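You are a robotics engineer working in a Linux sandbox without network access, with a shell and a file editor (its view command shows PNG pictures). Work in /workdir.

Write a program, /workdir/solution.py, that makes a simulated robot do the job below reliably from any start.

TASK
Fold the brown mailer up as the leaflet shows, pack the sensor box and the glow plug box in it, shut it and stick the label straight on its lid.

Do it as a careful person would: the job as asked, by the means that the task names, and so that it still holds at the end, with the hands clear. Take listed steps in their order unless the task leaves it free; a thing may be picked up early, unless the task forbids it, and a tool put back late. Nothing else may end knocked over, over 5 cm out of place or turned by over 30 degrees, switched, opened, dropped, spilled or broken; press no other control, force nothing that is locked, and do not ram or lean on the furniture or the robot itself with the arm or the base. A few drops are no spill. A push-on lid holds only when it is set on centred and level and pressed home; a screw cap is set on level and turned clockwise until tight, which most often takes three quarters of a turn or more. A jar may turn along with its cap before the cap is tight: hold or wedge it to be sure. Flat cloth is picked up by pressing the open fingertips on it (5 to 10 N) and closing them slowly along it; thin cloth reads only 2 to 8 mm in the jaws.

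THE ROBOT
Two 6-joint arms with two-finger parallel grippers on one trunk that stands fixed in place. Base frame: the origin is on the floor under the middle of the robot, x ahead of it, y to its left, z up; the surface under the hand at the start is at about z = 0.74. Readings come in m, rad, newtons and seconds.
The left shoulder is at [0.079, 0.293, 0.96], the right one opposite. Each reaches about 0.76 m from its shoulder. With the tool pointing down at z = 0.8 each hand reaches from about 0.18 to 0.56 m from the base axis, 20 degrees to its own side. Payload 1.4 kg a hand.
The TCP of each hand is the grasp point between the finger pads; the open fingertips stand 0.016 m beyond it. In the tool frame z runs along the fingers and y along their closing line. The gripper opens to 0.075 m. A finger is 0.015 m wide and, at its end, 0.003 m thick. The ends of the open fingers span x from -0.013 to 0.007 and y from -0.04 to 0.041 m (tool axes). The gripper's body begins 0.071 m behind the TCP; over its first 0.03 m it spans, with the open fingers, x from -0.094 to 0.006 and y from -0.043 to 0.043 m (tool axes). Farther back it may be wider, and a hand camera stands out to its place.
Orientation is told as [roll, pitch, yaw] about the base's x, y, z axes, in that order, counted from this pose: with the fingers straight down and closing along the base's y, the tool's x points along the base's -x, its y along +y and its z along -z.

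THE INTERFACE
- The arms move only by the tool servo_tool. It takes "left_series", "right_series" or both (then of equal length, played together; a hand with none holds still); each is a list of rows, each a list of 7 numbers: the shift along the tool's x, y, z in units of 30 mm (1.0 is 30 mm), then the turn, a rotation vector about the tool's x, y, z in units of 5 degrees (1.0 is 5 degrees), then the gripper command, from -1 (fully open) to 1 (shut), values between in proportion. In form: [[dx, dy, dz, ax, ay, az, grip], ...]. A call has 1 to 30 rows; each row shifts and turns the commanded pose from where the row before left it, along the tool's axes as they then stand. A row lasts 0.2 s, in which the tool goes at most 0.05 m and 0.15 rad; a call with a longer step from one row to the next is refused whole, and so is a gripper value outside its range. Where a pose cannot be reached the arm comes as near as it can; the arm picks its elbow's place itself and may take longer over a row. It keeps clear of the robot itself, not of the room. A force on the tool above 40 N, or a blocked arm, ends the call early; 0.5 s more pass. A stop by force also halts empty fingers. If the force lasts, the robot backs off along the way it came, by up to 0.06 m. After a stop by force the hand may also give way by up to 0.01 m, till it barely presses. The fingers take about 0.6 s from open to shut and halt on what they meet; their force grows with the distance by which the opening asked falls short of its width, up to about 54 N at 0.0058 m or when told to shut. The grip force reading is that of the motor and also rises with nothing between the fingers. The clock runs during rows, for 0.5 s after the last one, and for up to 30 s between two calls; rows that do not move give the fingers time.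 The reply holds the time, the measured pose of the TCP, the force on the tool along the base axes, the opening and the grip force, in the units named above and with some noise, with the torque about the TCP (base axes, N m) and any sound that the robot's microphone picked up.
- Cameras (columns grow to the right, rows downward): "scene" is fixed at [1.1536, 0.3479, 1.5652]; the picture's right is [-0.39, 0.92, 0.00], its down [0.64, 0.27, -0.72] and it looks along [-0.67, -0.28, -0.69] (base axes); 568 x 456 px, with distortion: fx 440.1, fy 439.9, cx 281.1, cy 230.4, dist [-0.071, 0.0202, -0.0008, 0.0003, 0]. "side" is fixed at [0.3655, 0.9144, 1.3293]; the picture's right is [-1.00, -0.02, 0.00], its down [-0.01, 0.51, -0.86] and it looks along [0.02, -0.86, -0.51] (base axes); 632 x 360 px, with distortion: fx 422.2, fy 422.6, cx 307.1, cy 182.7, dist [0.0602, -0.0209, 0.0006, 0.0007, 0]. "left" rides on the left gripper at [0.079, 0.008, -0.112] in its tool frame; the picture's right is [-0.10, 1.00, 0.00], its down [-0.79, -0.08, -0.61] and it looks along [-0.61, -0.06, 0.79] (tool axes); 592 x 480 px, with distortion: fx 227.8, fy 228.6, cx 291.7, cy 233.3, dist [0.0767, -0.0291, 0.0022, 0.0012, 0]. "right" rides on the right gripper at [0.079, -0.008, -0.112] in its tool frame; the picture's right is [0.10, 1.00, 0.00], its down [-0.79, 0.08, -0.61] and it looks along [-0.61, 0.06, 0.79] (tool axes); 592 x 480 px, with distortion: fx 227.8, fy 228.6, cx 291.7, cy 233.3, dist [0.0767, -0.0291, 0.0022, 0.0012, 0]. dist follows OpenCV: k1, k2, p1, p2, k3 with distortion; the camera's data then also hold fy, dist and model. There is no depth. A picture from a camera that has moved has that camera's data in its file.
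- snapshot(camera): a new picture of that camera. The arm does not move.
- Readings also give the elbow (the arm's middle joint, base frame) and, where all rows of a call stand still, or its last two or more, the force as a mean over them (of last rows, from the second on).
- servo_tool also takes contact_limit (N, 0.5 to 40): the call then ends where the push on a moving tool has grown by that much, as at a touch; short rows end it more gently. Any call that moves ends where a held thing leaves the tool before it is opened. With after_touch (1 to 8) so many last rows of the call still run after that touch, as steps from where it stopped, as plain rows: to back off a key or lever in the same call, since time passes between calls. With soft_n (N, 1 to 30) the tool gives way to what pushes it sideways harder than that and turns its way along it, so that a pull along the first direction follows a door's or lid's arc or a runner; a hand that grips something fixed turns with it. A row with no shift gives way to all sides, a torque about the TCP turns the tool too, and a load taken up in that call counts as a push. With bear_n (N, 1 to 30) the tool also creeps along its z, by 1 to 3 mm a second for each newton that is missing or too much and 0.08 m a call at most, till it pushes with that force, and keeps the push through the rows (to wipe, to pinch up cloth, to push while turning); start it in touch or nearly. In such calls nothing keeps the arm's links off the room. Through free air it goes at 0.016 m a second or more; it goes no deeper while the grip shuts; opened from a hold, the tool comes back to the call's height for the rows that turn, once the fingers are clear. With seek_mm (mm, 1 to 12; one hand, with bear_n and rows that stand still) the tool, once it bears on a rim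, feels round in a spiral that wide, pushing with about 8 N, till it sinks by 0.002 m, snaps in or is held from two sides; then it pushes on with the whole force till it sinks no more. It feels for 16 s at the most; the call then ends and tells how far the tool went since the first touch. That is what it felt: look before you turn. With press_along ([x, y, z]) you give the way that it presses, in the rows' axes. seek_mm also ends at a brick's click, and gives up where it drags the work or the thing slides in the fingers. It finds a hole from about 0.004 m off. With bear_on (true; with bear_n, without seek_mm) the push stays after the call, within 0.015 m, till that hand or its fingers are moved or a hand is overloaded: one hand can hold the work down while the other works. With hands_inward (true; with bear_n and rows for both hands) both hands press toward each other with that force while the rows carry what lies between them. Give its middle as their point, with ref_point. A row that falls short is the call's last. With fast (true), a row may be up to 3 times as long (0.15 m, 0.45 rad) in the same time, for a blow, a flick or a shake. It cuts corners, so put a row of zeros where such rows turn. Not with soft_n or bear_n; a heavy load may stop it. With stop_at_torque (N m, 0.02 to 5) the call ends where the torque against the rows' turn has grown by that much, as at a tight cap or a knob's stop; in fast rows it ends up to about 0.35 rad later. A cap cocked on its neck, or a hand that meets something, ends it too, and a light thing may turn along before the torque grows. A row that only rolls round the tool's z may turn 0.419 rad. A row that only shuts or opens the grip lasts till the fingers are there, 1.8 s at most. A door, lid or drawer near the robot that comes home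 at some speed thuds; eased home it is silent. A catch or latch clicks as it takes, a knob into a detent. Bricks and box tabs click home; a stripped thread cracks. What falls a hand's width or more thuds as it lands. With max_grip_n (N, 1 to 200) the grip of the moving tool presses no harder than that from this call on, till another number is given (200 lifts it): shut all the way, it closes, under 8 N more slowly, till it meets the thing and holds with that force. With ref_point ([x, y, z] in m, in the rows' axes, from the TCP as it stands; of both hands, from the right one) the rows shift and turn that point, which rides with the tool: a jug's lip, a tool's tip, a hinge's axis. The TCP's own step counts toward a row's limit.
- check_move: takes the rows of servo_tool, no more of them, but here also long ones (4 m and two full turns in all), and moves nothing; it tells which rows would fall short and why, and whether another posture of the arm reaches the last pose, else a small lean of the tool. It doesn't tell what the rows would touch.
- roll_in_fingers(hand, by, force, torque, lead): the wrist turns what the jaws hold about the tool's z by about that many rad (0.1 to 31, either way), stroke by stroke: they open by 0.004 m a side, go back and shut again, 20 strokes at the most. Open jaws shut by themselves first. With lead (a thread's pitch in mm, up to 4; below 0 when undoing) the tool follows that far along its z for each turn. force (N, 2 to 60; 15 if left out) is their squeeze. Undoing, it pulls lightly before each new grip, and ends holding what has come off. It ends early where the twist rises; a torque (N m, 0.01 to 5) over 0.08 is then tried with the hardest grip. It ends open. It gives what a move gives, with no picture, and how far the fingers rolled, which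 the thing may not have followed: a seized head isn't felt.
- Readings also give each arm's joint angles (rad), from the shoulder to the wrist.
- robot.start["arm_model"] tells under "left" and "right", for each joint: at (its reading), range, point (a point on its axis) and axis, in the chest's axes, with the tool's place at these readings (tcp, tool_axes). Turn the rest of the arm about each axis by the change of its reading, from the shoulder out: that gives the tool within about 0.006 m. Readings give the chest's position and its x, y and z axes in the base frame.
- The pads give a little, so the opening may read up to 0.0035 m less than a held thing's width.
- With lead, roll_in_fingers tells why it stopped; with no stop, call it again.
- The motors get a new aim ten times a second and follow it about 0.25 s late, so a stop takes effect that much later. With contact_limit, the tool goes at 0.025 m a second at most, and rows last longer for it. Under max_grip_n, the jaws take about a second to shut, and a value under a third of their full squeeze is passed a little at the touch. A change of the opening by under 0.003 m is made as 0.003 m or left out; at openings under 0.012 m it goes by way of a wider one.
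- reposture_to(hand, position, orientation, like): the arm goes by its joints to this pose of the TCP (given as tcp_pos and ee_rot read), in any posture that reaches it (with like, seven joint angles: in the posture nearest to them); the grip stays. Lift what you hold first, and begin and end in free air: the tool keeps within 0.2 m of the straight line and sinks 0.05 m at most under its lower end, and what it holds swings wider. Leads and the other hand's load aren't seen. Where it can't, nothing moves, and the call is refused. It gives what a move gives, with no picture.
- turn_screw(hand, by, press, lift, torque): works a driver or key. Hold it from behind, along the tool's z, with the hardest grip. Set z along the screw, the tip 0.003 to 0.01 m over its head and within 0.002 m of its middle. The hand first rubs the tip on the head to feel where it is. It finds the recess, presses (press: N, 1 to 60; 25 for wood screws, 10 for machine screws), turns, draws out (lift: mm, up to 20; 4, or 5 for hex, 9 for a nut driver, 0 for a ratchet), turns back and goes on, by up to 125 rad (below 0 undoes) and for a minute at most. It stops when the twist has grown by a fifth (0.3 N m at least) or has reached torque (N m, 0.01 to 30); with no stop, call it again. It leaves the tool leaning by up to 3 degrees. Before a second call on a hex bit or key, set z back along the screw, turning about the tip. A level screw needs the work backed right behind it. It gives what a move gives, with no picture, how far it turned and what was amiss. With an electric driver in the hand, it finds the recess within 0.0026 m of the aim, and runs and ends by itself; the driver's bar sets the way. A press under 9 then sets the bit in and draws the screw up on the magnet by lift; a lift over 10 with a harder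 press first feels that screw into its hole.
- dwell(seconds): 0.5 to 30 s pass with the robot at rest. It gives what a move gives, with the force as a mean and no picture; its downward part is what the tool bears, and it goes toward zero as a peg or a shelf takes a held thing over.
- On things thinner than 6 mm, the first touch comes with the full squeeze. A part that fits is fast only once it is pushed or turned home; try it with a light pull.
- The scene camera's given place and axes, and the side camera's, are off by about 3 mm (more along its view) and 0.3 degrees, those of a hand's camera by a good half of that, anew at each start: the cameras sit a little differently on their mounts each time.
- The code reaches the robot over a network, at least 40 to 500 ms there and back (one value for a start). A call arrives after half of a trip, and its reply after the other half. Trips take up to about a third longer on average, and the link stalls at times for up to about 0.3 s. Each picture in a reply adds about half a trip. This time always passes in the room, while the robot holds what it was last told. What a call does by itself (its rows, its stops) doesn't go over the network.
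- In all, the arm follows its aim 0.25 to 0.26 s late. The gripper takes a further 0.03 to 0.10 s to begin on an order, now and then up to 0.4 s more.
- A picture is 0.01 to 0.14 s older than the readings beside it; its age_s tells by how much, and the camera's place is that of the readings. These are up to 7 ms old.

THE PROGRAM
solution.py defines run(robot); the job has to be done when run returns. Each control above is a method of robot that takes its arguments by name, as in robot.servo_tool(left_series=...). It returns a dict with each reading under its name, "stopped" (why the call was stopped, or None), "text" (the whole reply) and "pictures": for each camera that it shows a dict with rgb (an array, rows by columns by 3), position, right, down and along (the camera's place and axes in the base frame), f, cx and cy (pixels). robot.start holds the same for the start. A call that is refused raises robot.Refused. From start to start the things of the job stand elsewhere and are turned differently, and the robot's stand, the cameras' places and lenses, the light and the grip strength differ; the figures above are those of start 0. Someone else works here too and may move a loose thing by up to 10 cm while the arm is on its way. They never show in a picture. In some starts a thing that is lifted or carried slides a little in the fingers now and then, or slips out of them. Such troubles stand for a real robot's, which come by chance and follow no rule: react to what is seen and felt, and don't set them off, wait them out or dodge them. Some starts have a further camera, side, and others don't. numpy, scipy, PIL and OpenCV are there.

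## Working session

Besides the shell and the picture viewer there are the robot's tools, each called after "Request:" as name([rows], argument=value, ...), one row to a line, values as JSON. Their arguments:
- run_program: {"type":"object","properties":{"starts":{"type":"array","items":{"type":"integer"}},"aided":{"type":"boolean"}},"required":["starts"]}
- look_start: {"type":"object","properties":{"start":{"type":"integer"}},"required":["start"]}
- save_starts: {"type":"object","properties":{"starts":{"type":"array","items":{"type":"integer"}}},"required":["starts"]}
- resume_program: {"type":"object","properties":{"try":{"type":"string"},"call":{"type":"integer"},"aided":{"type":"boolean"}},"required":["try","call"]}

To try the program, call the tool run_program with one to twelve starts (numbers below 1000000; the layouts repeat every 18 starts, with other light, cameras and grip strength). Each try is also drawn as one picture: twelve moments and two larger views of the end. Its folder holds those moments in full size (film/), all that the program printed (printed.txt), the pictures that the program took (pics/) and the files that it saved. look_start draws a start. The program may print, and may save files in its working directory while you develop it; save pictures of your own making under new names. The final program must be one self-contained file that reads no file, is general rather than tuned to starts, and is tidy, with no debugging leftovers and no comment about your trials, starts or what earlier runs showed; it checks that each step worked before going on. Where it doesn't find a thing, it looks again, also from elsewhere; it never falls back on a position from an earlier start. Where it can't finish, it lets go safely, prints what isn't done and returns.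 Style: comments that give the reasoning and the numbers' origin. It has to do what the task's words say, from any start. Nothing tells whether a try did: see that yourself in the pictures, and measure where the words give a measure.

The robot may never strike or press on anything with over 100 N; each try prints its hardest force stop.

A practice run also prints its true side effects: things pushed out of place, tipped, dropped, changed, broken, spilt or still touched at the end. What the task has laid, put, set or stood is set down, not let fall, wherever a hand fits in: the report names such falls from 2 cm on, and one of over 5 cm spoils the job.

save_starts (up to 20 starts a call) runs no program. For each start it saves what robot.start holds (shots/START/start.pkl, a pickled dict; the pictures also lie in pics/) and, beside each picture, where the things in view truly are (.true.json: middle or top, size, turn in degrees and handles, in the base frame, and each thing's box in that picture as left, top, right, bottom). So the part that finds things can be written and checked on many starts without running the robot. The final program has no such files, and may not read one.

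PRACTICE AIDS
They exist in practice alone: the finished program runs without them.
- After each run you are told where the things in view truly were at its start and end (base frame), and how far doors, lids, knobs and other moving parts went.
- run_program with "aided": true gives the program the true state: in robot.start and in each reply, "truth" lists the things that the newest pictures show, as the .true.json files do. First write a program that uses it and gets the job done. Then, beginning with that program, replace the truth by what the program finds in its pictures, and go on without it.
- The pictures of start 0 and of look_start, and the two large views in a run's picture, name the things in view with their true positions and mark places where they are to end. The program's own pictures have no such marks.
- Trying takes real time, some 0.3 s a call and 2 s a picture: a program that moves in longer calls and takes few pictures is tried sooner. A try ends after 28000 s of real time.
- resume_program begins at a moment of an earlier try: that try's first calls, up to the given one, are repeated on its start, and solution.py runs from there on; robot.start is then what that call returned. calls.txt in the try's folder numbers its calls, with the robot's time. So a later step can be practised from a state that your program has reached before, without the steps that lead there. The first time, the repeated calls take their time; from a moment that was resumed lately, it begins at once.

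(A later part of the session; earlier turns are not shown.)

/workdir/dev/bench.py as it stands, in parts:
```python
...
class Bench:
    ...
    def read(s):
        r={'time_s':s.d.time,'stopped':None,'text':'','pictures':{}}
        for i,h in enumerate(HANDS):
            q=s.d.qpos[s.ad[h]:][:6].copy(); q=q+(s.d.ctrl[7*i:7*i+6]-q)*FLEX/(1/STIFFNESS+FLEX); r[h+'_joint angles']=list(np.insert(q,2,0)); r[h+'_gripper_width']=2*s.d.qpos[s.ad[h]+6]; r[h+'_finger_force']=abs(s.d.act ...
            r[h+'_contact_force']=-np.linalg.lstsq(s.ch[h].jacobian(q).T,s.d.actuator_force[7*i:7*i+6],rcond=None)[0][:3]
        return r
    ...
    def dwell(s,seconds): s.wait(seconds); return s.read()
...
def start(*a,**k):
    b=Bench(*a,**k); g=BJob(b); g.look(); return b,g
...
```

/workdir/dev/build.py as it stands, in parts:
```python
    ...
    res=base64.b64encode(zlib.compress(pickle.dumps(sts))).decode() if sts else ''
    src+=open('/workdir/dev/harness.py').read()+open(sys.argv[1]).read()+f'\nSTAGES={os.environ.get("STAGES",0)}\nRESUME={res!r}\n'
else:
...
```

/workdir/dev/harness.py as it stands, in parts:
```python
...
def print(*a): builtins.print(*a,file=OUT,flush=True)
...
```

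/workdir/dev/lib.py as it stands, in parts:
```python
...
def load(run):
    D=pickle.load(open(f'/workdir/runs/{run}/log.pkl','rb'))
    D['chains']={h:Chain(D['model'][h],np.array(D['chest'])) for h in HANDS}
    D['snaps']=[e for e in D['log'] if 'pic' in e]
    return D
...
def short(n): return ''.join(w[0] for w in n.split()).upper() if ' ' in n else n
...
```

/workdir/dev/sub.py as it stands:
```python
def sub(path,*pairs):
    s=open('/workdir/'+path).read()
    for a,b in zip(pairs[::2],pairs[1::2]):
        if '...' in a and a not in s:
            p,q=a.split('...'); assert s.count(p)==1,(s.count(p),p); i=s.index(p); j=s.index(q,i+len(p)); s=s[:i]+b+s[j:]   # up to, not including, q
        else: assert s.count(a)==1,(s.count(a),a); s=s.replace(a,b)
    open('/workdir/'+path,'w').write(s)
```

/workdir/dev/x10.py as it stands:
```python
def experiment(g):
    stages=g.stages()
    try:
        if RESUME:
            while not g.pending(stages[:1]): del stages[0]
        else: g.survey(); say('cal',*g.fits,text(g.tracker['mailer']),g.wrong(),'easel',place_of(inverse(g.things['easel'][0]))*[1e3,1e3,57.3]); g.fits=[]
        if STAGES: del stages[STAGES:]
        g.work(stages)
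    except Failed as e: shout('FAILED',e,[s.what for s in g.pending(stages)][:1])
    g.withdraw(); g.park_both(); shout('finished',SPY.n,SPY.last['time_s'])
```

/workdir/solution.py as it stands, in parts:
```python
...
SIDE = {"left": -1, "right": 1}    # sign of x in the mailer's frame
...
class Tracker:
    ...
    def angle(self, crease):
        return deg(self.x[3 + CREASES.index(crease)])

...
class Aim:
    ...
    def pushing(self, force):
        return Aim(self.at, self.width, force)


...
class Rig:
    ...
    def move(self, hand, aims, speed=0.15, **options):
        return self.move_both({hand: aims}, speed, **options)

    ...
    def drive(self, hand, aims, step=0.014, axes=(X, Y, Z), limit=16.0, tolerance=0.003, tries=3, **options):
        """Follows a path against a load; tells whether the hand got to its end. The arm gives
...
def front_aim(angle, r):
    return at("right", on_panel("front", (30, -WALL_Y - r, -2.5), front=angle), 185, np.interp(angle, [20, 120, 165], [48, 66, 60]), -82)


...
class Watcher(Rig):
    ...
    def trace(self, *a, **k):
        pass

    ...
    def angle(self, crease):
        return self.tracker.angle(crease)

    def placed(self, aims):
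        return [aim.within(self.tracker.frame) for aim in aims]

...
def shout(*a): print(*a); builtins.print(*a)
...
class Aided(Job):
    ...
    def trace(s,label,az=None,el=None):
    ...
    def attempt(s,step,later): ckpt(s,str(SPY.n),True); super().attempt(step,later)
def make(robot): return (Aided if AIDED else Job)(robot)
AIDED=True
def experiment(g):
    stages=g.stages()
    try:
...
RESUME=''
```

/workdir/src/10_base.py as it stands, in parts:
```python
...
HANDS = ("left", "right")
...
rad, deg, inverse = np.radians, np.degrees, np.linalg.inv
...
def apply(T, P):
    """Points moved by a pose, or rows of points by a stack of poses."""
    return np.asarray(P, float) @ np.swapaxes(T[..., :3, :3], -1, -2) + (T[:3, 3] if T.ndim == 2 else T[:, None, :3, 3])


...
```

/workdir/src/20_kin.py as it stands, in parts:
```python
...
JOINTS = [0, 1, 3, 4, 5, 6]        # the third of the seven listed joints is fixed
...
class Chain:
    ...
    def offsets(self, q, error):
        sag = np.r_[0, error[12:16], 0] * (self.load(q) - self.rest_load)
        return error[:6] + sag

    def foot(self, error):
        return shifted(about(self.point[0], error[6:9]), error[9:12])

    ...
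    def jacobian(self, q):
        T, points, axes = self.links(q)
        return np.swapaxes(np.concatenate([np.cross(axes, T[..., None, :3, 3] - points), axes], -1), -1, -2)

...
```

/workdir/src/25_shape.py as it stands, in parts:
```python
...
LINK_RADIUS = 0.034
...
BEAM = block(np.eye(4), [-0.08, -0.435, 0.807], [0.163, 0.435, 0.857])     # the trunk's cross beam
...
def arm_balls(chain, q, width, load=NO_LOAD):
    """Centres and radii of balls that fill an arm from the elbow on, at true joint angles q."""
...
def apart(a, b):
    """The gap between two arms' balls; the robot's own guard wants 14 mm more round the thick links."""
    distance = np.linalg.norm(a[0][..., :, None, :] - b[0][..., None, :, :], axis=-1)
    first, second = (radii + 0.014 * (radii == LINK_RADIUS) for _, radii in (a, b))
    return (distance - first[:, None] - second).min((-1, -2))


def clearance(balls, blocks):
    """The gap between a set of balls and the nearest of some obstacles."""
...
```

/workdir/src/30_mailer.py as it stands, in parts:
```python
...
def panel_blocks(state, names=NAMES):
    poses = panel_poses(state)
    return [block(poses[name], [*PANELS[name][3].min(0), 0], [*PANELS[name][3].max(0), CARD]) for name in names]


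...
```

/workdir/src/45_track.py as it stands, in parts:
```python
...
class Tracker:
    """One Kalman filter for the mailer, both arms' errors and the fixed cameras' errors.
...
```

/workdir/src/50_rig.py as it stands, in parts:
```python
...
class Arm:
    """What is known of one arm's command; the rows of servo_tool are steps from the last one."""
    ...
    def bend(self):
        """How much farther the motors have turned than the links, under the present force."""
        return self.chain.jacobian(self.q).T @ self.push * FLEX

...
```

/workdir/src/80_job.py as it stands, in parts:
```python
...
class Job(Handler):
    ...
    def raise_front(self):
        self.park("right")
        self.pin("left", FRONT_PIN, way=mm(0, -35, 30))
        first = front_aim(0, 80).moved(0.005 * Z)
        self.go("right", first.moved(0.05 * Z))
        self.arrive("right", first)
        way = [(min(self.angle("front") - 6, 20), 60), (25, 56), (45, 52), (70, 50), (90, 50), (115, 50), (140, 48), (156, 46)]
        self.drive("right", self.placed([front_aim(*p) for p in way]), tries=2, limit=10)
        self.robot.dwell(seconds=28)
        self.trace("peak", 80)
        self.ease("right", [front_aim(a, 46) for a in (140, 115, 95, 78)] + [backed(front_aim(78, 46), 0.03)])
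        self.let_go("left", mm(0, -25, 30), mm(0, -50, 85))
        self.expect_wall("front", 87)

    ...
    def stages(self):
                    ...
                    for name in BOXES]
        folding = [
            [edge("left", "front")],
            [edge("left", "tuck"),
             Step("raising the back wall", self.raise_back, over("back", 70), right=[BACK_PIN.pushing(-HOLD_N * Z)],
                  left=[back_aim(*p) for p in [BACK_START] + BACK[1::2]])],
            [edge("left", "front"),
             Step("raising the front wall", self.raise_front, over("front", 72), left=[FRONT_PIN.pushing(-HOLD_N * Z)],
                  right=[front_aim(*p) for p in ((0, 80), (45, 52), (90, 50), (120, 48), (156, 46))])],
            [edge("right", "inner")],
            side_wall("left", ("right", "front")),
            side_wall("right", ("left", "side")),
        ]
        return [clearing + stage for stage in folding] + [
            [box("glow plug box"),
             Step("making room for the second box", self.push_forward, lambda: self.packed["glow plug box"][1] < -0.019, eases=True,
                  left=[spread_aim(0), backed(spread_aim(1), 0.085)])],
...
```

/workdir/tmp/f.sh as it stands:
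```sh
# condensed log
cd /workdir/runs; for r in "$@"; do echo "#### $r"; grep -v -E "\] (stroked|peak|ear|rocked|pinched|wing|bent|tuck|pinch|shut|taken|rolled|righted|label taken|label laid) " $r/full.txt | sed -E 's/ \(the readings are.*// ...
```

View /workdir/tmp/a.png

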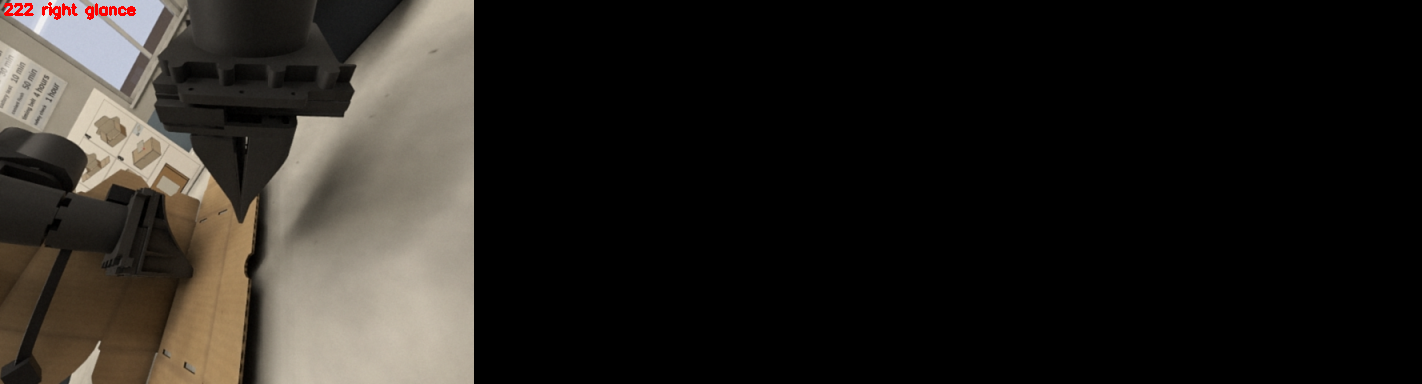

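```bash
cd /workdir && cat > tmp/c17.py <<'E'
import sys,re; sys.path.insert(0,'/workdir/dev')
from lib import *
for run in sys.argv[1:]:
    D=load(run); t=open(f'/workdir/runs/{run}/full.txt').read()
    for b in map(int,re.findall(r'\[(\d+) t=\d+\] peak  r',t)):
        out=[]; h='right'
        for e in D['log']:
            if b-18<=e['n']<=b and 'right_series' in e['kw']:
                tr=Tracker(D['chains']); tr.x=e['x']; r=e['r']; M=inverse(tr.frame)
                q=np.array(r[h+'_joint angles'])[JOINTS]; arm=Arm(D['chains'][h],e['qd'][h]); arm.push=e['push'][h]
                tip=(M@D['chains'][h].tip(q-arm.bend(),tr[h]))[:3,3]*1e3; goal=(M@D['chains'][h].tip(arm.q,tr[h]))[:3,3]*1e3; F=M[:3,:3]@arm.push[:3]
                pol=lambda p:(deg(np.arctan2(p[2]-1.4,-54-p[1])),np.hypot(p[2]-1.4,p[1]+54)); a=rad(pol(goal)[0])
                if pol(goal)[0]>20: out.append('%.0f>%.0f r%.0f (%.0f,%.0f)'%(pol(goal)[0],*pol(tip),F[1]*np.sin(a)+F[2]*np.cos(a),-F[1]*np.cos(a)+F[2]*np.sin(a)))
        J=D['chains'][h].jacobian(q)[:3]
        print(run,b,tr.x[:3]*[1e3,1e3,57.3],'\n  ','; '.join(out))
E
python3 tmp/c17.py 063_start32 062_start21 062_start24 060_start2 060_start7
```

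```text
063_start32 243 [423.54 123.82 -45.5 ] 
   21>14 r60 (1,1); 31>16 r59 (1,-0); 41>26 r55 (2,-2); 53>49 r50 (4,-4); 66>51 r45 (5,-2); 76>71 r45 (6,-1); 86>99 r75 (4,2); 98>105 r74 (1,2); 111>112 r54 (2,-0); 123>123 r48 (1,-0); 135>132 r49 (1,0); 151>140 r65 (5,3); 151>149 r52 (9,3); 151>169 r35 (9,3)
063_start32 282 [427.55 131.76 -39.83] 
   21>22 r56 (1,3); 31>28 r54 (-0,2); 41>38 r53 (-0,1); 53>48 r49 (0,-0); 66>55 r46 (1,-0); 76>70 r46 (2,-0); 86>81 r45 (2,0); 98>101 r53 (2,1); 111>109 r53 (0,1); 123>122 r54 (2,2); 135>133 r53 (2,2); 151>141 r54 (3,2); 151>143 r55 (8,5); 151>144 r56 (9,5)
062_start21 241 [478.13  96.99 -59.93] 
   21>16 r60 (2,5); 31>18 r59 (1,4); 41>21 r58 (2,-1); 53>50 r47 (5,-6); 66>56 r46 (4,-1); 76>73 r45 (5,0); 86>103 r93 (2,3); 98>104 r62 (-2,1); 111>112 r51 (-3,0); 123>123 r51 (-4,-1); 135>128 r53 (-5,-2); 151>138 r73 (3,1); 151>141 r67 (7,1); 151>173 r35 (7,-0)
062_start21 280 [488.85 104.39 -53.76] 
   21>22 r57 (1,4); 31>30 r55 (-0,3); 41>39 r53 (-1,1); 53>46 r48 (-0,-0); 66>55 r45 (0,-0); 76>67 r44 (1,1); 86>78 r44 (2,0); 98>101 r55 (4,1); 111>110 r56 (2,1); 123>122 r55 (3,1); 135>132 r54 (3,2); 151>141 r56 (4,3); 151>143 r56 (8,4); 151>143 r57 (9,4)
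062_start24 248 [361.95  62.36 -24.24] 
   21>19 r58 (0,-1); 31>22 r57 (1,-2); 41>33 r55 (2,-4); 53>47 r47 (4,-5); 66>56 r46 (5,-1); 76>76 r49 (5,0); 86>95 r63 (5,2); 98>104 r64 (4,1); 111>111 r50 (3,-0); 123>123 r49 (2,0); 135>133 r50 (2,0); 151>139 r50 (3,1); 151>143 r50 (9,4); 151>144 r50 (9,4)
060_start2 222 [383.05   8.03 -26.88] 
   21>18 r59 (-0,-1); 31>23 r56 (0,-3); 41>35 r53 (2,-4); 53>47 r48 (4,-4); 66>58 r46 (4,-2); 76>72 r46 (5,1); 86>91 r62 (4,2); 98>103 r64 (4,1); 110>111 r51 (4,-0); 123>123 r49 (4,0); 135>134 r49 (3,1); 151>140 r49 (4,2); 151>143 r50 (9,4); 151>145 r50 (9,4)
060_start7 262 [388.34 143.36 -29.26] 
   21>14 r61 (1,1); 31>19 r59 (1,-0); 41>33 r54 (2,-2); 53>47 r48 (4,-3); 66>58 r46 (5,-1); 76>73 r48 (5,1); 85>98 r76 (4,2); 98>105 r62 (5,-1); 110>113 r51 (2,-0); 123>123 r49 (0,-0); 135>132 r49 (1,-0); 151>144 r54 (3,2); 151>156 r42 (7,3); 151>158 r41 (6,3)
060_start7 295 [390.99 151.12 -24.02] 
   21>24 r56 (0,1); 31>31 r53 (-0,0); 41>39 r52 (-0,0); 53>46 r49 (-0,0); 66>56 r47 (1,-0); 76>69 r46 (1,0); 85>82 r48 (2,1); 98>98 r51 (3,1); 110>111 r51 (4,1); 123>123 r52 (3,2); 135>132 r54 (2,2); 151>141 r55 (3,2); 151>143 r56 (6,3); 151>145 r56 (8,3)
```

```bash
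cd /workdir && cat > tmp/e.py <<'E'
import sys; sys.path.insert(0,'/workdir/dev')
from sub import sub
sub('src/80_job.py','''        way = [(min(self.angle("front") - 6, 20), 60), (25, 56), (45, 52), (70, 50), (90, 50), (115, 50), (140, 48), (156, 46)]
        self.drive("right", self.placed([front_aim(*p) for p in way]), tries=2, limit=10)
''','''        # The loaded wrist would spring up over the upright wall's rim, so there the finger is kept sliding downward.
        way = [(min(self.angle("front") - 6, 20), 60), (25, 57), (45, 53), (62, 47), (74, 41), (86, 37), (100, 37), (115, 40), (140, 45), (156, 46)]
        self.drive("right", self.placed([front_aim(*p) for p in way]), tries=2, limit=11)
''','(45, 52), (90, 50), (120, 48), (156, 46))','(45, 52), (90, 37), (120, 41), (156, 46))')
sub('dev/x10.py','def make(robot): return (Aided if AIDED else Job)(robot)','''def make(robot):
    P=robot.start['pictures']
    if not RESUME and any(abs(P['scene']['position'][0]-x)<1e-4 for x in NOSIDE): P.pop('side',None); shout('NO SIDE')
    return (Aided if AIDED else Job)(robot)''')
sub('dev/build.py','''f'\\nSTAGES=''','''f'\\nNOSIDE={[float(pickle.load(open(f"/workdir/shots/{s}/start.pkl","rb"))["pictures"]["scene"]["position"][0]) for s in os.environ.get("NOSIDE","").split()]}\\nSTAGES=''')
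E
python3 tmp/e.py; python3 --version; NOSIDE="103" python3 dev/build.py dev/x10.py && tail -3 solution.py | cut -c1-100; for s in $(seq 100 119); do echo -n "$s:$((s%18)) "; done
```

```text
Python 3.13.15
resume []

STAGES=0
RESUME=''
100:10 101:11 102:12 103:13 104:14 105:15 106:16 107:17 108:0 109:1 110:2 111:3 112:4 113:5 114:6 115:7 116:8 117:9 118:10 119:11 Traceback (most recent call last):
  File "/workdir/tmp/e.py", line 9, in <module>
    sub('dev/x10.py','def make(robot): return (Aided if AIDED else Job)(robot)','''def make(robot):
    ~~~^^^^^^^^^^^^^^^^^^^^^^^^^^^^^^^^^^^^^^^^^^^^^^^^^^^^^^^^^^^^^^^^^^^^^^^^^^^^^^^^^^^^^^^^^^^^
        P=robot.start['pictures']
        ^^^^^^^^^^^^^^^^^^^^^^^^^
        if not RESUME and any(abs(P['scene']['position'][0]-x)<1e-4 for x in NOSIDE): P.pop('side',None); shout('NO SIDE')
        ^^^^^^^^^^^^^^^^^^^^^^^^^^^^^^^^^^^^^^^^^^^^^^^^^^^^^^^^^^^^^^^^^^^^^^^^^^^^^^^^^^^^^^^^^^^^^^^^^^^^^^^^^^^^^^^^^^
        return (Aided if AIDED else Job)(robot)''')
        ^^^^^^^^^^^^^^^^^^^^^^^^^^^^^^^^^^^^^^^^^^^
  File "/workdir/dev/sub.py", line 6, in sub
    else: assert s.count(a)==1,(s.count(a),a); s=s.replace(a,b)
                 ^^^^^^^^^^^^^
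AssertionError: (0, 'def make(robot): return (Aided if AIDED else Job)(robot)')
```

```bash
cd /workdir && cat > tmp/e.py <<'E'
import sys; sys.path.insert(0,'/workdir/dev')
from sub import sub
sub('dev/harness.py','def make(robot): return (Aided if AIDED else Job)(robot)','''def make(robot):
    P=robot.start['pictures']
    if not RESUME and any(abs(P['scene']['position'][0]-x)<1e-4 for x in NOSIDE): P.pop('side',None); shout('NO SIDE')
    return (Aided if AIDED else Job)(robot)''')
sub('dev/build.py','''f'\\nSTAGES=''','''f'\\nNOSIDE={[float(pickle.load(open(f"/workdir/shots/{s}/start.pkl","rb"))["pictures"]["scene"]["position"][0]) for s in os.environ.get("NOSIDE","").split()]}\\nSTAGES=''')
E
python3 tmp/e.py; NOSIDE="104" python3 dev/build.py dev/x10.py && tail -3 solution.py | cut -c1-100
```

```text
resume []
NOSIDE=[-0.0166]
STAGES=0
RESUME=''
```

Request:
run_program(starts=[42,104], aided=true)

```text
start 42: the program ran to its end; ended at 1151 s after 902 calls; force stops 0; side effects: none; picture: runs/065_start42/film.png
truly, at the start (base frame, m): brown mailer middle [0.544, 0.076, 0.741], turned 35.0 degrees; sensor box middle [0.696, 0.415, 0.75], turned 102.0 degrees; brown mailer inside top [0.542, 0.08, 0.743], turned 35.0 degrees; glow plug box middle [0.434, 0.455, 0.749], turned -153.0 degrees; label middle [0.419, -0.304, 0.815], turned -55.0 degrees; brown mailer left inner wall middle [0.381, -0.039, 0.741], turned to 0.0 degrees (shut 90.0, open 0.0); brown mailer left wall top middle [0.411, -0.018, 0.741], turned to 0.0 degrees (shut 90.0, open 0.0); brown mailer tuck flap middle [0.396, 0.285, 0.741], turned to -0.0 degrees (shut 90.0, open 0.0); brown mailer left lid wing middle [0.357, 0.156, 0.741], turned to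 0.0 degrees (shut 90.0, open 0.0); brown mailer left back ear middle [0.402, 0.081, 0.741], turned to 0.0 degrees (shut 90.0, open 0.0); brown mailer left outer wall middle [0.441, 0.003, 0.741], turned to -0.0 degrees (shut 90.0, open 0.0); brown mailer lid middle [0.444, 0.218, 0.741], turned to -0.0 degrees (shut 90.0, open 0.0); brown mailer left front ear middle [0.501, -0.06, 0.741], turned to -0.0 degrees (shut 90.0, open 0.0); brown mailer back wall middle [0.494, 0.148, 0.741], turned to -0.0 degrees (shut 90.0, open 0.0); brown mailer right lid wing middle [0.531, 0.28, 0.741], turned to 0.0 degrees (shut 90.0, open 0.0); label feeder middle [0.455, -0.279, 0.777], turned -55.0 degrees
truly, at the end (base frame, m): brown mailer middle [0.432, -0.033, 0.741], turned -48.0 degrees; label middle [0.447, -0.041, 0.808], turned -48.0 degrees; label feeder middle [0.454, -0.279, 0.777], turned -55.0 degrees; brown mailer front wall middle [0.392, -0.069, 0.775], turned to 89.3 degrees (shut 90.0, open 0.0); brown mailer left wall top middle [0.372, 0.034, 0.809], turned to 82.3 degrees (shut 90.0, open 0.0); brown mailer right wall top middle [0.493, -0.1, 0.809], turned to 86.7 degrees (shut 90.0, open 0.0); brown mailer tuck flap middle [0.394, -0.067, 0.774], turned to 88.1 degrees (shut 90.0, open 0.0); brown mailer left outer wall middle [0.369, 0.037, 0.775], turned to 89.6 degrees (shut 90.0, open 0.0); brown mailer right outer wall middle [0.495, -0.102, 0.775], turned to 89.6 degrees (shut 90.0, open 0.0); brown mailer right inner wall middle [0.49, -0.097, 0.776], turned to 92.7 degrees (shut 90.0, open 0.0); brown mailer left inner wall middle [0.374, 0.031, 0.776], turned to 97.1 degrees (shut 90.0, open 0.0); brown mailer lid middle [0.432, -0.033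, 0.806], turned to 91.5 degrees (shut 90.0, open 0.0); brown mailer back wall middle [0.472, 0.003, 0.775], turned to 91.0 degrees (shut 90.0, open 0.0)
truly, parts that move: brown mailer left inner wall turns from 90 (shut) to 0 (open) degrees: 0 at the start, -0.1 to 110.1 on the way, 97.1 at the end; brown mailer left wall top turns from 90 (shut) to 0 (open) degrees: 0 at the start, -0.3 to 90.7 on the way, 82.3 at the end; brown mailer tuck flap turns from 90 (shut) to 0 (open) degrees: -0 at the start, -0 to 115 on the way, 88.1 at the end; brown mailer left lid wing turns from 90 (shut) to 0 (open) degrees: 0 at the start, 0 to 165 on the way, 98.1 at the end; brown mailer left back ear turns from 90 (shut) to 0 (open) degrees: 0 at the start, -23 to 140.6 on the way, 89.5 at the end; brown mailer left outer wall turns from 90 (shut) to 0 (open) degrees: -0 at the start, -0.1 to 90.4 on the way, 89.6 at the end; brown mailer lid turns from 90 (shut) to 0 (open) degrees: -0 at the start, -17.7 to 91.5 on the way, 91.5 at the end; brown mailer left front ear turns from 90 (shut) to 0 (open) degrees: -0 at the start, -27.9 to 144 on the way, 89.5 at the end
label on lid [17.   4.  -1.4]
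finished 902 1151.0

start 104: the program ran to its end; ended at 1232 s after 895 calls; force stops 1, the hardest at 40 N; side effects: none; picture: runs/065_start104/film.png
truly, at the start (base frame, m): brown mailer middle [0.279, 0.078, 0.741], turned -88.0 degrees; sensor box middle [0.359, 0.337, 0.75], turned -100.0 degrees; brown mailer inside top [0.283, 0.078, 0.743], turned -88.0 degrees; glow plug box middle [0.516, 0.301, 0.749], turned -65.0 degrees; label middle [0.427, -0.219, 0.815], turned -110.0 degrees; brown mailer left inner wall middle [0.271, 0.277, 0.741], turned to 0.0 degrees (shut 90.0, open 0.0); brown mailer right outer wall middle [0.283, -0.049, 0.741], turned to -0.0 degrees (shut 90.0, open 0.0); brown mailer left wall top middle [0.272, 0.241, 0.741], turned to 0.0 degrees (shut 90.0, open 0.0); brown mailer right wall top middle [0.285, -0.086, 0.741], turned to 0.0 degrees (shut 90.0, open 0.0); brown mailer right front ear middle [0.197, -0.04, 0.741], turned to -0.0 degrees (shut 90.0, open 0.0); brown mailer left outer wall middle [0.274, 0.204, 0.741], turned to -0.0 degrees (shut 90.0, open 0.0); brown mailer right inner wall middle [0.286, -0.122, 0.741], turned to 0.0 degrees (shut 90.0, open 0.0); brown mailer right back ear middle [0.369, -0.033, 0.741], turned to 0.0 degrees (shut 90.0, open 0.0); brown mailer left back ear middle [0.36, 0.195, 0.741], turned to 0.0 degrees (shut 90.0, open 0.0); brown mailer left front ear middle [0.188, 0.188, 0.741], turned to -0.0 degrees (shut 90.0, open 0.0); brown mailer front wall middle [0.191, 0.074, 0.741], turned to -0.0 degrees (shut 90.0, open 0.0)
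truly, at the end (base frame, m): brown mailer middle [0.369, 0.005, 0.741], turned -91.0 degrees; sensor box middle [0.391, 0.015, 0.753], turned -91.0 degrees; brown mailer inside top [0.373, 0.005, 0.743], turned -91.0 degrees; glow plug box middle [0.342, 0.017, 0.752], turned -92.0 degrees; label middle [0.368, -0.02, 0.808], turned -91.0 degrees; label feeder middle [0.468, -0.234, 0.777], turned -110.0 degrees; brown mailer right wall top middle [0.367, -0.085, 0.809], turned to 85.1 degrees (shut 90.0, open 0.0); brown mailer left wall top middle [0.372, 0.095, 0.809], turned to 80.1 degrees (shut 90.0, open 0.0); brown mailer left front ear middle [0.341, 0.096, 0.774], turned to 89.5 degrees (shut 90.0, open 0.0); brown mailer right front ear middle [0.337, -0.084, 0.774], turned to 89.5 degrees (shut 90.0, open 0.0); brown mailer right outer wall middle [0.367, -0.088, 0.775], turned to 89.6 degrees (shut 90.0, open 0.0); brown mailer left outer wall middle [0.372, 0.099, 0.775], turned to 89.7 degrees (shut 90.0, open 0.0); brown mailer right inner wall middle [0.367, -0.081, 0.776], turned to 94.3 degrees (shut 90.0, open 0.0); brown mailer right lid wing middle [0.369, -0.076, 0.781], turned to 90.7 degrees (shut 90.0, open 0.0); brown mailer left inner wall middle [0.371, 0.092, 0.777], turned to 99.2 degrees (shut 90.0, open 0.0); brown mailer left lid wing middle [0.373, 0.084, 0.782], turned to 96.7 degrees (shut 90.0, open 0.0)
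truly, parts that move: brown mailer left inner wall turns from 90 (shut) to 0 (open) degrees: 0 at the start, 0 to 110 on the way, 99.2 at the end; brown mailer right outer wall turns from 90 (shut) to 0 (open) degrees: -0 at the start, -0.1 to 90.4 on the way, 89.6 at the end; brown mailer left wall top turns from 90 (shut) to 0 (open) degrees: 0 at the start, -0.3 to 89.2 on the way, 80.1 at the end; brown mailer right wall top turns from 90 (shut) to 0 (open) degrees: 0 at the start, -0.3 to 99.2 on the way, 85.1 at the end; brown mailer right front ear turns from 90 (shut) to 0 (open) degrees: -0 at the start, -25.6 to 146.9 on the way, 89.5 at the end; brown mailer left outer wall turns from 90 (shut) to 0 (open) degrees: -0 at the start, -0 to 90.4 on the way, 89.7 at the end; brown mailer right inner wall turns from 90 (shut) to 0 (open) degrees: 0 at the start, -0.1 to 96.8 on the way, 94.3 at the end; brown mailer right back ear turns from 90 (shut) to 0 (open) degrees: 0 at the start, -9.3 to 138.9 on the way, 89.5 at the end
NO SIDE
label on lid [25.2 -1.4 -0.7]
finished 895 1231.7
```

```bash
cd /workdir; cp -r src bak/src065; sh tmp/f.sh 065_start42 065_start104; python3 tmp/c17.py 065_start42 065_start104
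```

```text
#### 065_start42
 [32] label (421,-303,-55) err (2,1,-0) [32] glow (435,461,28) err (1,6,1) [32] sens (699,422,101) err (3,7,-1) [32] cal 0.95 0.98 0.95 0.96 0.95 0.96 0.98 0.97 0.95 0.97 0.97 0.91 (546,81,35) easel [880.2 77.1 0.1]
 == moving sensor box out of way [36] sens (695,423,102) err (-1,8,-0) [40] sens (559,397,100) err (0,4,0) [45] sens (558,400,101) err (-1,7,1) [63] look 0.98 (546,81,35)  [63] sens (321,497,89) err (-1,7,0)
 == lifting front flap's edge  to [387.5 40. ] -30 [77] look 0.97 (468,53,-1)   to [387.5 40. ] -30 [89] look 0.95 (386,39,-33)  [106] look 0.96 (393,45,-34) front=13 
 == lifting tuck flap's edge [122] look 0.95 (392,39,-32) tuck=15 LFE=4 
 == raising back wall [176] look 0.92 (389,36,-32) back=80 LFE=5 LBE=-10 RBE=-10 
 == raising front wall [212] look 0.94 front=88 LFE=-10 RFE=-12 
 == lifting right inner flap's edge  to [487.5 60. ] -70 room 0.95 [233] look 0.97 (486,59,-70) LFE=-14  [249] look 0.95 RI=14 
 == lifting left inner flap's edge [265] look 0.94 (486,61,-70) LI=15 
 == folding left front ear [295] look 0.95 (485,61,-70) LFE=86 
 == folding left back ear [320] look 0.94 (485,60,-70) LBE=81 
 == rolling left wall  [364] !! heard: click, click [372] look 0.94 (485,61,-70) LBE=86 LO=91 LT=80 LI=97  [376] look 0.93 LFE=90 LBE=90 
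 == folding right front ear  to [512.5 120. ] -110 [401] look 0.97 (511,121,-111) back=88  [432] look 0.97 tuck=18 RFE=80 !RFE=80(88)
 == folding right back ear [458] look 0.95 front=92 RFE=81 RBE=83 !RFE=81(88)
 == rolling right wall  to [450. 140.] -110 room 1.26 [482] look 0.95 (452,141,-111) RFE=86   [524] !! heard: click, click [532] look 0.95 (451,141,-111) tuck=15 RBE=86 RO=92 RT=93 RI=93 !RT=93(87) [536] look 0.95 RFE=90 RBE=90 RT=82 RI=97 
 == packing glow plug box  to [437.5 100. ] -40 [561] look 0.97 (445,124,-75)   to [437.5 100. ] -40 [582] look 0.98 (438,101,-40)  [586] glow (435,458,27) err (1,3,0) [610] look 0.99  [610] glow in (-11,-1,-1) err (3,2,-1)
 == making room for second box [623] look 0.98 RW=3  [623] glow in (-12,-27,-0) err (2,3,0)
 == packing sensor box [627] sens (324,491,89) err (2,1,-0) [651] look 0.98  [651] sens in (-7,23,1) err (2,3,0)
 == bending tuck  to [387.5 180. ] -90 room 1.23 [670] look 0.95 (383,181,-91) front=89  [698] look 0.95 (383,181,-91) lid=-6 tuck=47 RT=82 RI=97 
 == folding right wing [721] look 0.97 tuck=37 RW=98 RT=82 RI=97 
 == folding left wing  to [350. -60.] -90 room 1.21 [747] look 0.96 (346,-61,-90) lid=-2 tuck=41 RW=94  [780] look 0.89 LW=86 RW=91 RT=82 RI=97 !LW=86(98) !RW=91(98)
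 == shutting lid [829] look 0.96 lid=86 tuck=89 LW=90 RW=90 RT=82 RI=97 !LW=90(98) !RW=90(98) [833] look 0.95 
 == sticking label on  to [412.5 -40. ] -55 [847] look 0.97 (436,-29,-48) back=92 PLACE(91,36,43.3) [851] label (421,-304,-55) err (2,0,0) [897] look 0.93 lid=87 LW=90 RW=90 RT=82 RI=97  label on lid [17. 4. -1.4] [901] look 0.92  finished 902 1151.0 == ckpt end call 902
#### 065_start104
 NO SIDE [31] label (423,-227,-112) err (-4,-8,-2) [31] glow (517,293,116) err (1,-8,1) [31] sens (360,331,80) err (1,-6,-0) [31] cal 0.93 0.98 0.90 0.97 0.93 0.93 0.93 0.98 0.95 0.97 0.92 0.88 (278,71,-88) easel [749.4 212. 0.3]
 == moving glow plug box out of way [34] glow (519,292,115) err (3,-9,0) [50] look 0.98 (278,71,-88)  [50] glow (317,507,89) err (3,-3,-1)
 == moving sensor box out of way [53] sens (362,331,79) err (3,-6,-1) [71] look 0.97  [71] sens (392,495,61) err (3,-3,1)
 == lifting front flap's edge  to [387.5 80. ] -30 [73] glance left 1 PLACE(-1,-7,-0.0) [81] look 0.98 (337,110,-59)   to [387.5 80. ] -30  [86] !! (right hand): force 40 N [91] look 0.99 (392,76,-28)  [106] look 0.95 (397,81,-29) front=14 
 == lifting tuck flap's edge [120] look 0.99 (398,75,-27) tuck=14 
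 == raising back wall [171] look 0.97 (385,66,-26) back=81 LBE=-9 RBE=-9 PLACE(1,-7,-0.1)
 == raising front wall  to [400. 120.] -40 room 1.00 [175] glance right 1 PLACE(-0,-7,-0.4) raising front wall: arm would touch robot [178] look 0.93 tuck=20 PLACE(-1,-7,-0.2)
 == raising front wall  to [412.5 120. ] -45 room 0.98 [180] glance left 1 PLACE(-2,-8,-0.1) [182] glance right 1 PLACE(-1,-7,-0.3) [188] look 0.93 (416,124,-45) back=78 tuck=15  [191] glance left 1 PLACE(-1,-7,-0.5) [218] look 0.87 (416,123,-45) front=39 LFE=-4 RFE=-8 PLACE(0,-8,-0.0) !RFE=-8(-2)
 == raising front wall [230] glance right 4 RFE=-4 RBE=-13 RW=-4  [255] look 0.94 (418,125,-45) front=87 LFE=-12 RFE=-9 PLACE(1,-7,-0.6)
 == lifting right inner flap's edge [258] glance right 1 RFE=-13 PLACE(1,-8,-0.8) [268] look 0.90 (417,125,-45) RBE=-13 RI=16 
 == lifting left inner flap's edge  to [487.5 60. ] -70 [288] look 0.91 (486,61,-70)  [302] look 0.89 (487,63,-70) LI=15 RW=-0 
 == folding left front ear [314] glance left 1 PLACE(3,-7,0.1) [334] look 0.89 (485,64,-70) LFE=83 
 == folding left back ear [358] look 0.86 (485,63,-70) lid=-3 LFE=83 LBE=83 
 == rolling left wall  [401] !! heard: click, click [408] look 0.96 (484,61,-70) LO=91 LT=91 LI=95 PLACE(1,-8,0.1) !LT=91(80) [411] look 0.95 lid=0 LFE=90 LBE=90 LT=82 PLACE(1,-8,0.1)
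 == folding right front ear [415] glance right 1 PLACE(1,-8,-0.5)  to [500. 160.] -110 [418] glance left 1 front=90 PLACE(0,-9,0.2) [435] look 0.99 (499,163,-111) back=88  [464] look 0.93 (501,163,-111) LI=97 RFE=83 PLACE(2,-7,-0.6)
 == folding right back ear [486] look 0.93 (501,163,-110) lid=-3 LI=97 RBE=84 PLACE(2,-7,-0.5)
 == rolling right wall  to [412.5 200. ] -105 room 0.68 [493] glance left 1 PLACE(1,-7,-0.7) [510] look 0.97 (409,201,-105)   [552] !! heard: click, click [559] look 0.94 (408,203,-105) front=86 LI=97 RO=91 RT=82 RI=97  [562] look 0.96 lid=0 RFE=90 RBE=90 
 == packing glow plug box  to [437.5 160. ] -35 [569] glance left 1 front=89 PLACE(1,-8,0.1) [586] look 0.97 (422,181,-70) PLACE(2,-7,0.5)  to [437.5 140. ] -35 [588] glance left 1 PLACE(2,-7,0.8) [603] look 0.99 (436,140,-34) PLACE(1,-7,-0.5) [606] glow (315,505,90) err (1,-5,-0) [629] look 0.98  [629] glow in (-9,1,-1) err (1,-8,-1)
 == making room for second box [641] look 0.98  [641] glow in (-11,-28,-1) err (1,-8,-1)
 == packing sensor box [644] sens (391,491,59) err (2,-7,-1) [667] look 0.97  [667] sens in (-10,21,-1) err (1,-7,-2)
 == bending tuck  to [350. 200.] -85 room 1.16 [684] look 0.97 (347,200,-85)  [696] glance right 1 PLACE(4,-8,-0.2)  [707] !! left forearm leant on something, up to 5 N:  [711] look 0.91 (342,201,-86) lid=-5 tuck=52 RT=82 
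 == folding right wing  [725] !! left forearm leant on something, up to 4 N:  [732] PEER right [381.4 122.8 860.8] True [736] PEER right [381. 124.9 860.7] True [739] look 0.93 right wing 0.96 right wing 0.96 right wing (341,201,-85) lid=-2 tuck=46 RW=100 RT=82 
 == folding left wing  to [375. 0.] -90 room 1.09 [761] look 0.97 (371,-1,-90) RW=103 PLACE(0,-8,-0.9) !RW=103(96) [763] glance right 1 PLACE(1,-7,-0.9) [773] glance left 1 PLACE(1,-9,-0.4) [795] look 0.92 (370,-2,-91) lid=-4 tuck=41 LW=96 RW=101 RT=82 
 == shutting lid [801] glance left 1 RW=97 PLACE(-0,-8,-0.6)  [831] !! (right hand): held thing left tool; commanded pose is now measured one [843] look 0.94 (370,-2,-92) front=93 lid=92 tuck=90 LW=90 RW=90 RT=82 !LW=90(97) [846] look 0.94 front=97 !front=97(89)
 == sticking label on [850] label (427,-227,-111) err (0,-8,-1) [872] glance right 1 (371,-2,-92) front=97 lid=88 LW=90 RT=82 PLACE(2,-7,-0.7) !front=97(89) [891] look 0.94 front=90  label on lid [25.2 -1.4 -0.7] [894] look 0.94  finished 895 1231.7 == ckpt end call 895
065_start42 206 [389.69  35.83 -31.83] 
   21>16 r59 (0,-0); 31>22 r57 (1,1); 41>33 r56 (2,-0); 49>44 r49 (3,-3); 57>47 r45 (4,-2); 69>68 r41 (5,0); 80>87 r45 (4,1); 94>100 r48 (4,1); 110>112 r45 (4,0); 123>123 r46 (3,1); 135>135 r47 (3,1); 151>142 r47 (3,2); 151>145 r49 (9,4); 151>147 r49 (10,5)
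065_start104 213 [414.66 123.36 -45.54] 
   21>15 r60 (2,4); 31>18 r59 (2,4); 41>28 r56 (2,2); 48>45 r50 (3,-0); 57>45 r44 (4,-1); 69>50 r37 (4,1); 80>83 r39 (6,1); 94>108 r77 (4,3); 109>113 r54 (2,1); 123>120 r52 (1,0); 135>129 r75 (4,1); 151>132 r81 (5,-0); 151>133 r81 (11,2); 151>133 r82 (11,2)
065_start104 250 [415.47 125.01 -44.97] 
   21>21 r57 (1,3); 31>32 r55 (0,3); 41>39 r54 (-0,2); 48>45 r49 (-0,0); 57>50 r45 (-0,1); 69>62 r39 (-1,2); 80>72 r35 (-0,2); 94>87 r32 (1,1); 109>111 r50 (2,2); 123>121 r53 (1,1); 135>133 r55 (3,1); 151>142 r55 (2,1); 151>144 r55 (7,3); 151>145 r56 (9,4)
```

View /workdir/runs/065_start104/film.png

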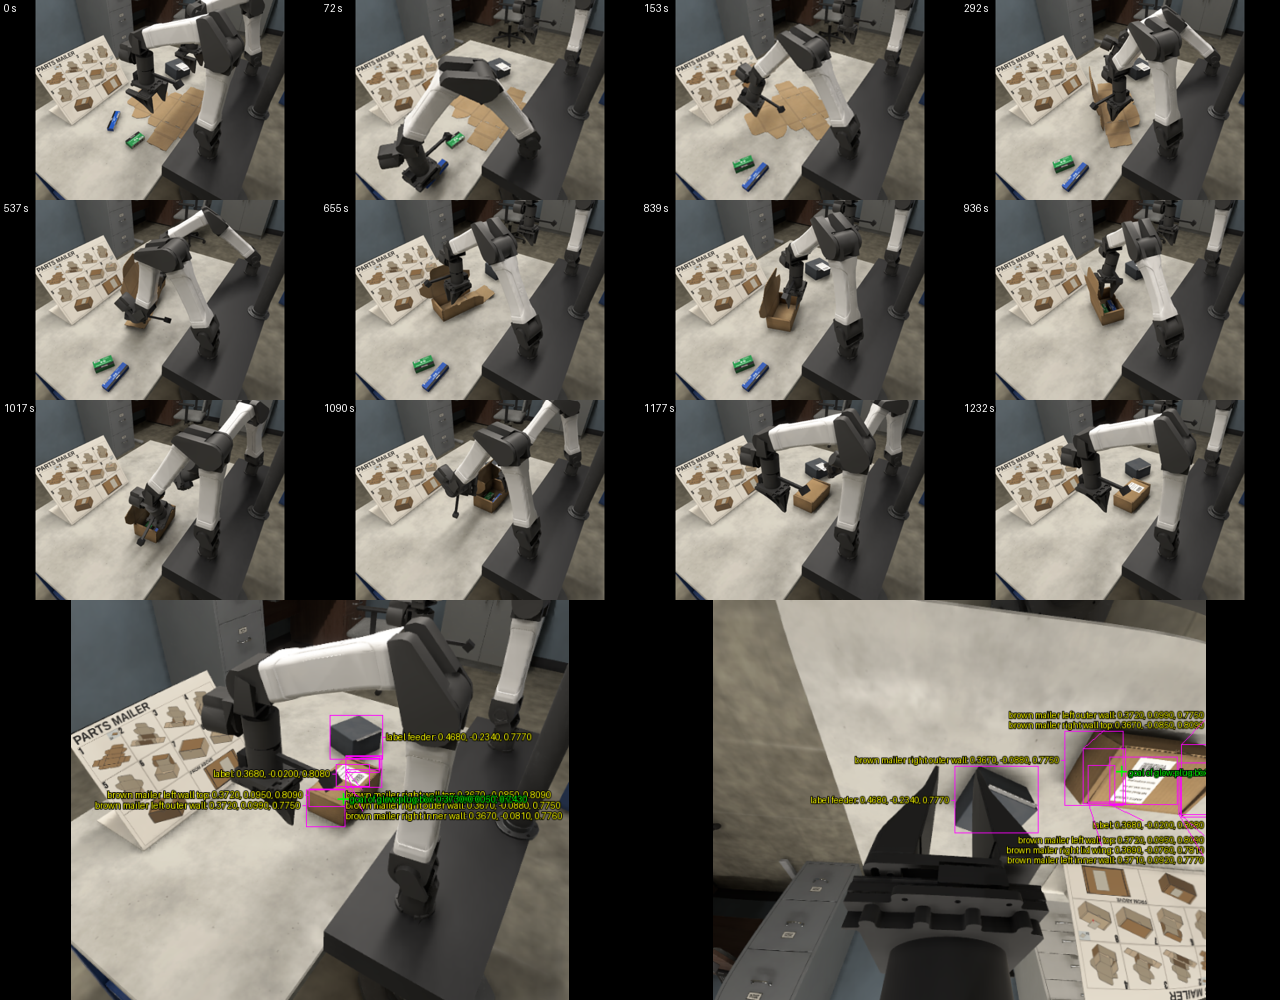

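```bash
cd /workdir && cat src/25_shape.py; cat > tmp/c18.py <<'E'
import sys; sys.path.insert(0,'/workdir/dev')
from lib import *
D=load(sys.argv[1]); want=[]
for a in sys.argv[2:]: a=list(map(int,a.split('-'))); want+=range(a[0],a[-1]+1)
for e in D['log']:
    if e['n'] in want and 'time_s' in e['r'] and 'pic' not in e:
        tr=Tracker(D['chains']); tr.x=e['x']; r=e['r']; B={}
        for h in HANDS:
            c=D['chains'][h]; q=np.array(r[h+'_joint angles'])[JOINTS]; p,rr=arm_balls(c,q+c.offsets(q,tr[h]),r[h+'_gripper_width']); B[h]=apply(c.foot(tr[h]),p),rr
        t=''
        for h in HANDS:
            L=B[h][0][B[h][1]==LINK_RADIUS],LINK_RADIUS
            t+=f' {h}: beam %.0f '%(clearance(B[h],[BEAM])*1e3)+' '.join(f'{short(n)} %.0f'%(clearance(L,panel_blocks(tr['mailer'],[n]))*1e3) for n in('lid','tuck','left wing','right wing'))
        print(e['n'],'apart %.0f'%(apart(*B.values())*1e3),t,[k[-22:] for k in r if 'leant' in k or 'reach' in k])
E
python3 tmp/c18.py 065_start104 701-709 722-727; grep -l "leant" runs/*/full.txt | tr '\n' ' '; grep -h -B1 -A1 "leant" runs/065_start104/full.txt
```

```text
# ------------------------------------------------------------------ the robot's shape

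def _hand_balls():
    """Balls (x, y, z, radius in mm, from the fingertips) that fill a hand with its fingers shut.

    The outline was measured in pictures that one hand took of the other.
    """
    balls = [(2, 0, -5, 5), (-1, 0, -17, 9), (-1, 0, -33, 12), (-20, 0, -33, 10), (-38, 0, -50, 11)]
    balls += [(x, y, -55, 13) for x in (-1, -20) for y in (-7, 7)]                       # fingers
    balls += [(x, y, -83, 17) for x in (-80, -55, -28, -3) for y in (-31, -10, 10, 31)]  # slide plate
    balls += [(x, y, -66, 10) for x in (-86, -65) for y in (-14, 14)] + [(-82, 0, -110, 17)]
    balls += [(-44, 0, z, 31) for z in (-120, -145, -170)]                               # wrist
    balls += [(x, 0, -137, 7) for x in (0, 20, 40, 60)] + [(86, 0, -136, 19)]            # camera on its stalk
    return np.array(balls, float) / 1000


HAND_BALLS = _hand_balls()
FINGER_BALLS = 9
LINK_RADIUS = 0.034


def block(frame, low, high):
    """An obstacle: a box between two corners in a frame."""
    return inverse(frame), np.array(low, float), np.array(high, float)


BEAM = block(np.eye(4), [-0.08, -0.435, 0.807], [0.163, 0.435, 0.857])     # the trunk's cross beam
TABLE_TOP = block(np.eye(4), [-1, -1, 0], [2, 1, TABLE])
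NO_LOAD = np.zeros((0, 4))


def arm_balls(chain, q, width, load=NO_LOAD):
    """Centres and radii of balls that fill an arm from the elbow on, at true joint angles q."""
    T, points, axes = chain.links(q)
    fingers, spread = HAND_BALLS[:FINGER_BALLS], np.array([0, width / 2, 0, 0])
    hand = np.vstack([fingers + spread, fingers - spread, HAND_BALLS[FINGER_BALLS:], load])
    hub = T[..., :3, :3] @ chain.hub + T[..., :3, 3]
    elbow, wrist, out = points[..., 2, :], points[..., 3, :], unit(points[..., 4, :] - hub)
    arm = [elbow + t * (wrist - elbow) for t in np.linspace(0, 1, 9)]
    arm += [hub + out * d for d in (0, 0.03, 0.055)] + [(hub + wrist) / 2]
    return np.concatenate([apply(T, hand[:, :3]), np.stack(arm, -2)], -2), np.r_[hand[:, 3], [LINK_RADIUS] * len(arm)]


def apart(a, b):
    """The gap between two arms' balls; the robot's own guard wants 14 mm more round the thick links."""
    distance = np.linalg.norm(a[0][..., :, None, :] - b[0][..., None, :, :], axis=-1)
    first, second = (radii + 0.014 * (radii == LINK_RADIUS) for _, radii in (a, b))
    return (distance - first[:, None] - second).min((-1, -2))


def clearance(balls, blocks):
    """The gap between a set of balls and the nearest of some obstacles."""
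    least = np.ones(balls[0].shape[:-2])
    for back, low, high in blocks:
        centres = apply(back, balls[0])
        outside = np.maximum(low - centres, centres - high)
        distance = np.linalg.norm(np.maximum(outside, 0), axis=-1) + np.minimum(outside.max(-1), 0)
        least = np.minimum(least, (distance - balls[1]).min(-1))
    return least
701 apart 76  left: beam 67 lid 45 tuck 14 LW 46 RW 166 right: beam 213 lid 154 tuck 103 LW 262 RW 147 []
702 apart 75  left: beam 67 lid 45 tuck 14 LW 46 RW 166 right: beam 213 lid 154 tuck 102 LW 261 RW 146 []
703 apart 88  left: beam 67 lid 45 tuck 14 LW 46 RW 166 right: beam 213 lid 154 tuck 103 LW 262 RW 147 []
704 apart 36  left: beam 67 lid 45 tuck 14 LW 46 RW 166 right: beam 83 lid 112 tuck 95 LW 235 RW 96 []
705 apart 86  left: beam 67 lid 45 tuck 14 LW 46 RW 166 right: beam 189 lid 139 tuck 93 LW 253 RW 129 []
706 apart 86  left: beam 67 lid 45 tuck 14 LW 46 RW 166 right: beam 189 lid 139 tuck 93 LW 253 RW 129 []
707 apart 79  left: beam 67 lid 45 tuck 14 LW 46 RW 166 right: beam 189 lid 139 tuck 93 LW 253 RW 129 ['n something, up to 5 N']
708 apart 123  left: beam 67 lid 45 tuck 14 LW 46 RW 166 right: beam 192 lid 205 tuck 164 LW 324 RW 185 []
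722 apart 91  left: beam 67 lid 52 tuck 0 LW 54 RW 166 right: beam 177 lid 142 tuck 126 LW 294 RW 96 []
723 apart 83  left: beam 67 lid 52 tuck 0 LW 54 RW 166 right: beam 180 lid 132 tuck 116 LW 285 RW 88 []
724 apart 75  left: beam 67 lid 52 tuck 0 LW 54 RW 166 right: beam 179 lid 123 tuck 106 LW 274 RW 80 []
725 apart 69  left: beam 67 lid 53 tuck 0 LW 54 RW 166 right: beam 180 lid 111 tuck 93 LW 262 RW 70 ['n something, up to 4 N']
726 apart 80  left: beam 67 lid 53 tuck 0 LW 54 RW 166 right: beam 183 lid 110 tuck 93 LW 261 RW 69 []
727 apart 82  left: beam 67 lid 53 tuck 0 LW 54 RW 166 right: beam 184 lid 110 tuck 93 LW 261 RW 69 []
runs/052_start13/full.txt runs/054_start0/full.txt runs/065_start104/full.txt [704 t=977] bent  w2.5/2.1 | (341,207,-85) RT=85
   [707] !!  the left forearm leant on something, up to 5 N: 
[711 t=982] look 0.91 (342,201,-86) lid=-5 tuck=52 RT=82 
  == folding the right wing
   [725] !!  the left forearm leant on something, up to 4 N: 
[726 t=1000] wing  w2.5/22.7 | (341,207,-85) RT=85
```

```bash
cd /workdir && cat > tmp/e.py <<'E'
import sys; sys.path.insert(0,'/workdir/dev')
from sub import sub
sub('src/80_job.py','''        # The loaded wrist would spring up...        self.robot.dwell(seconds=28)
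        self.trace("peak", 80)''','''        way = [(min(self.angle("front") - 6, 20), 60), (25, 57), (45, 53), (62, 47), (78, 41), (90, 39), (115, 41), (140, 45), (156, 46)]
        way = self.placed([front_aim(*p) for p in way])
        self.drive("right", way[:5], tries=0, limit=11)
        # At the top of the arc the loaded wrist would spring up over the rim, so the push is turned downward.
        push = self.arms["right"].push[:3]
        self.move("right", [way[5].pushing(push - 0.45 * np.linalg.norm(push[:2]) * Z)], 0.1)
        self.drive("right", way[6:], tries=2, limit=11)
''')
E
python3 tmp/e.py && NOSIDE="116 103 106" python3 dev/build.py dev/x10.py && tail -3 solution.py | cut -c1-100
```

```text
resume []
NOSIDE=[0.0146, 0.0198, 0.2004]
STAGES=0
RESUME=''
```

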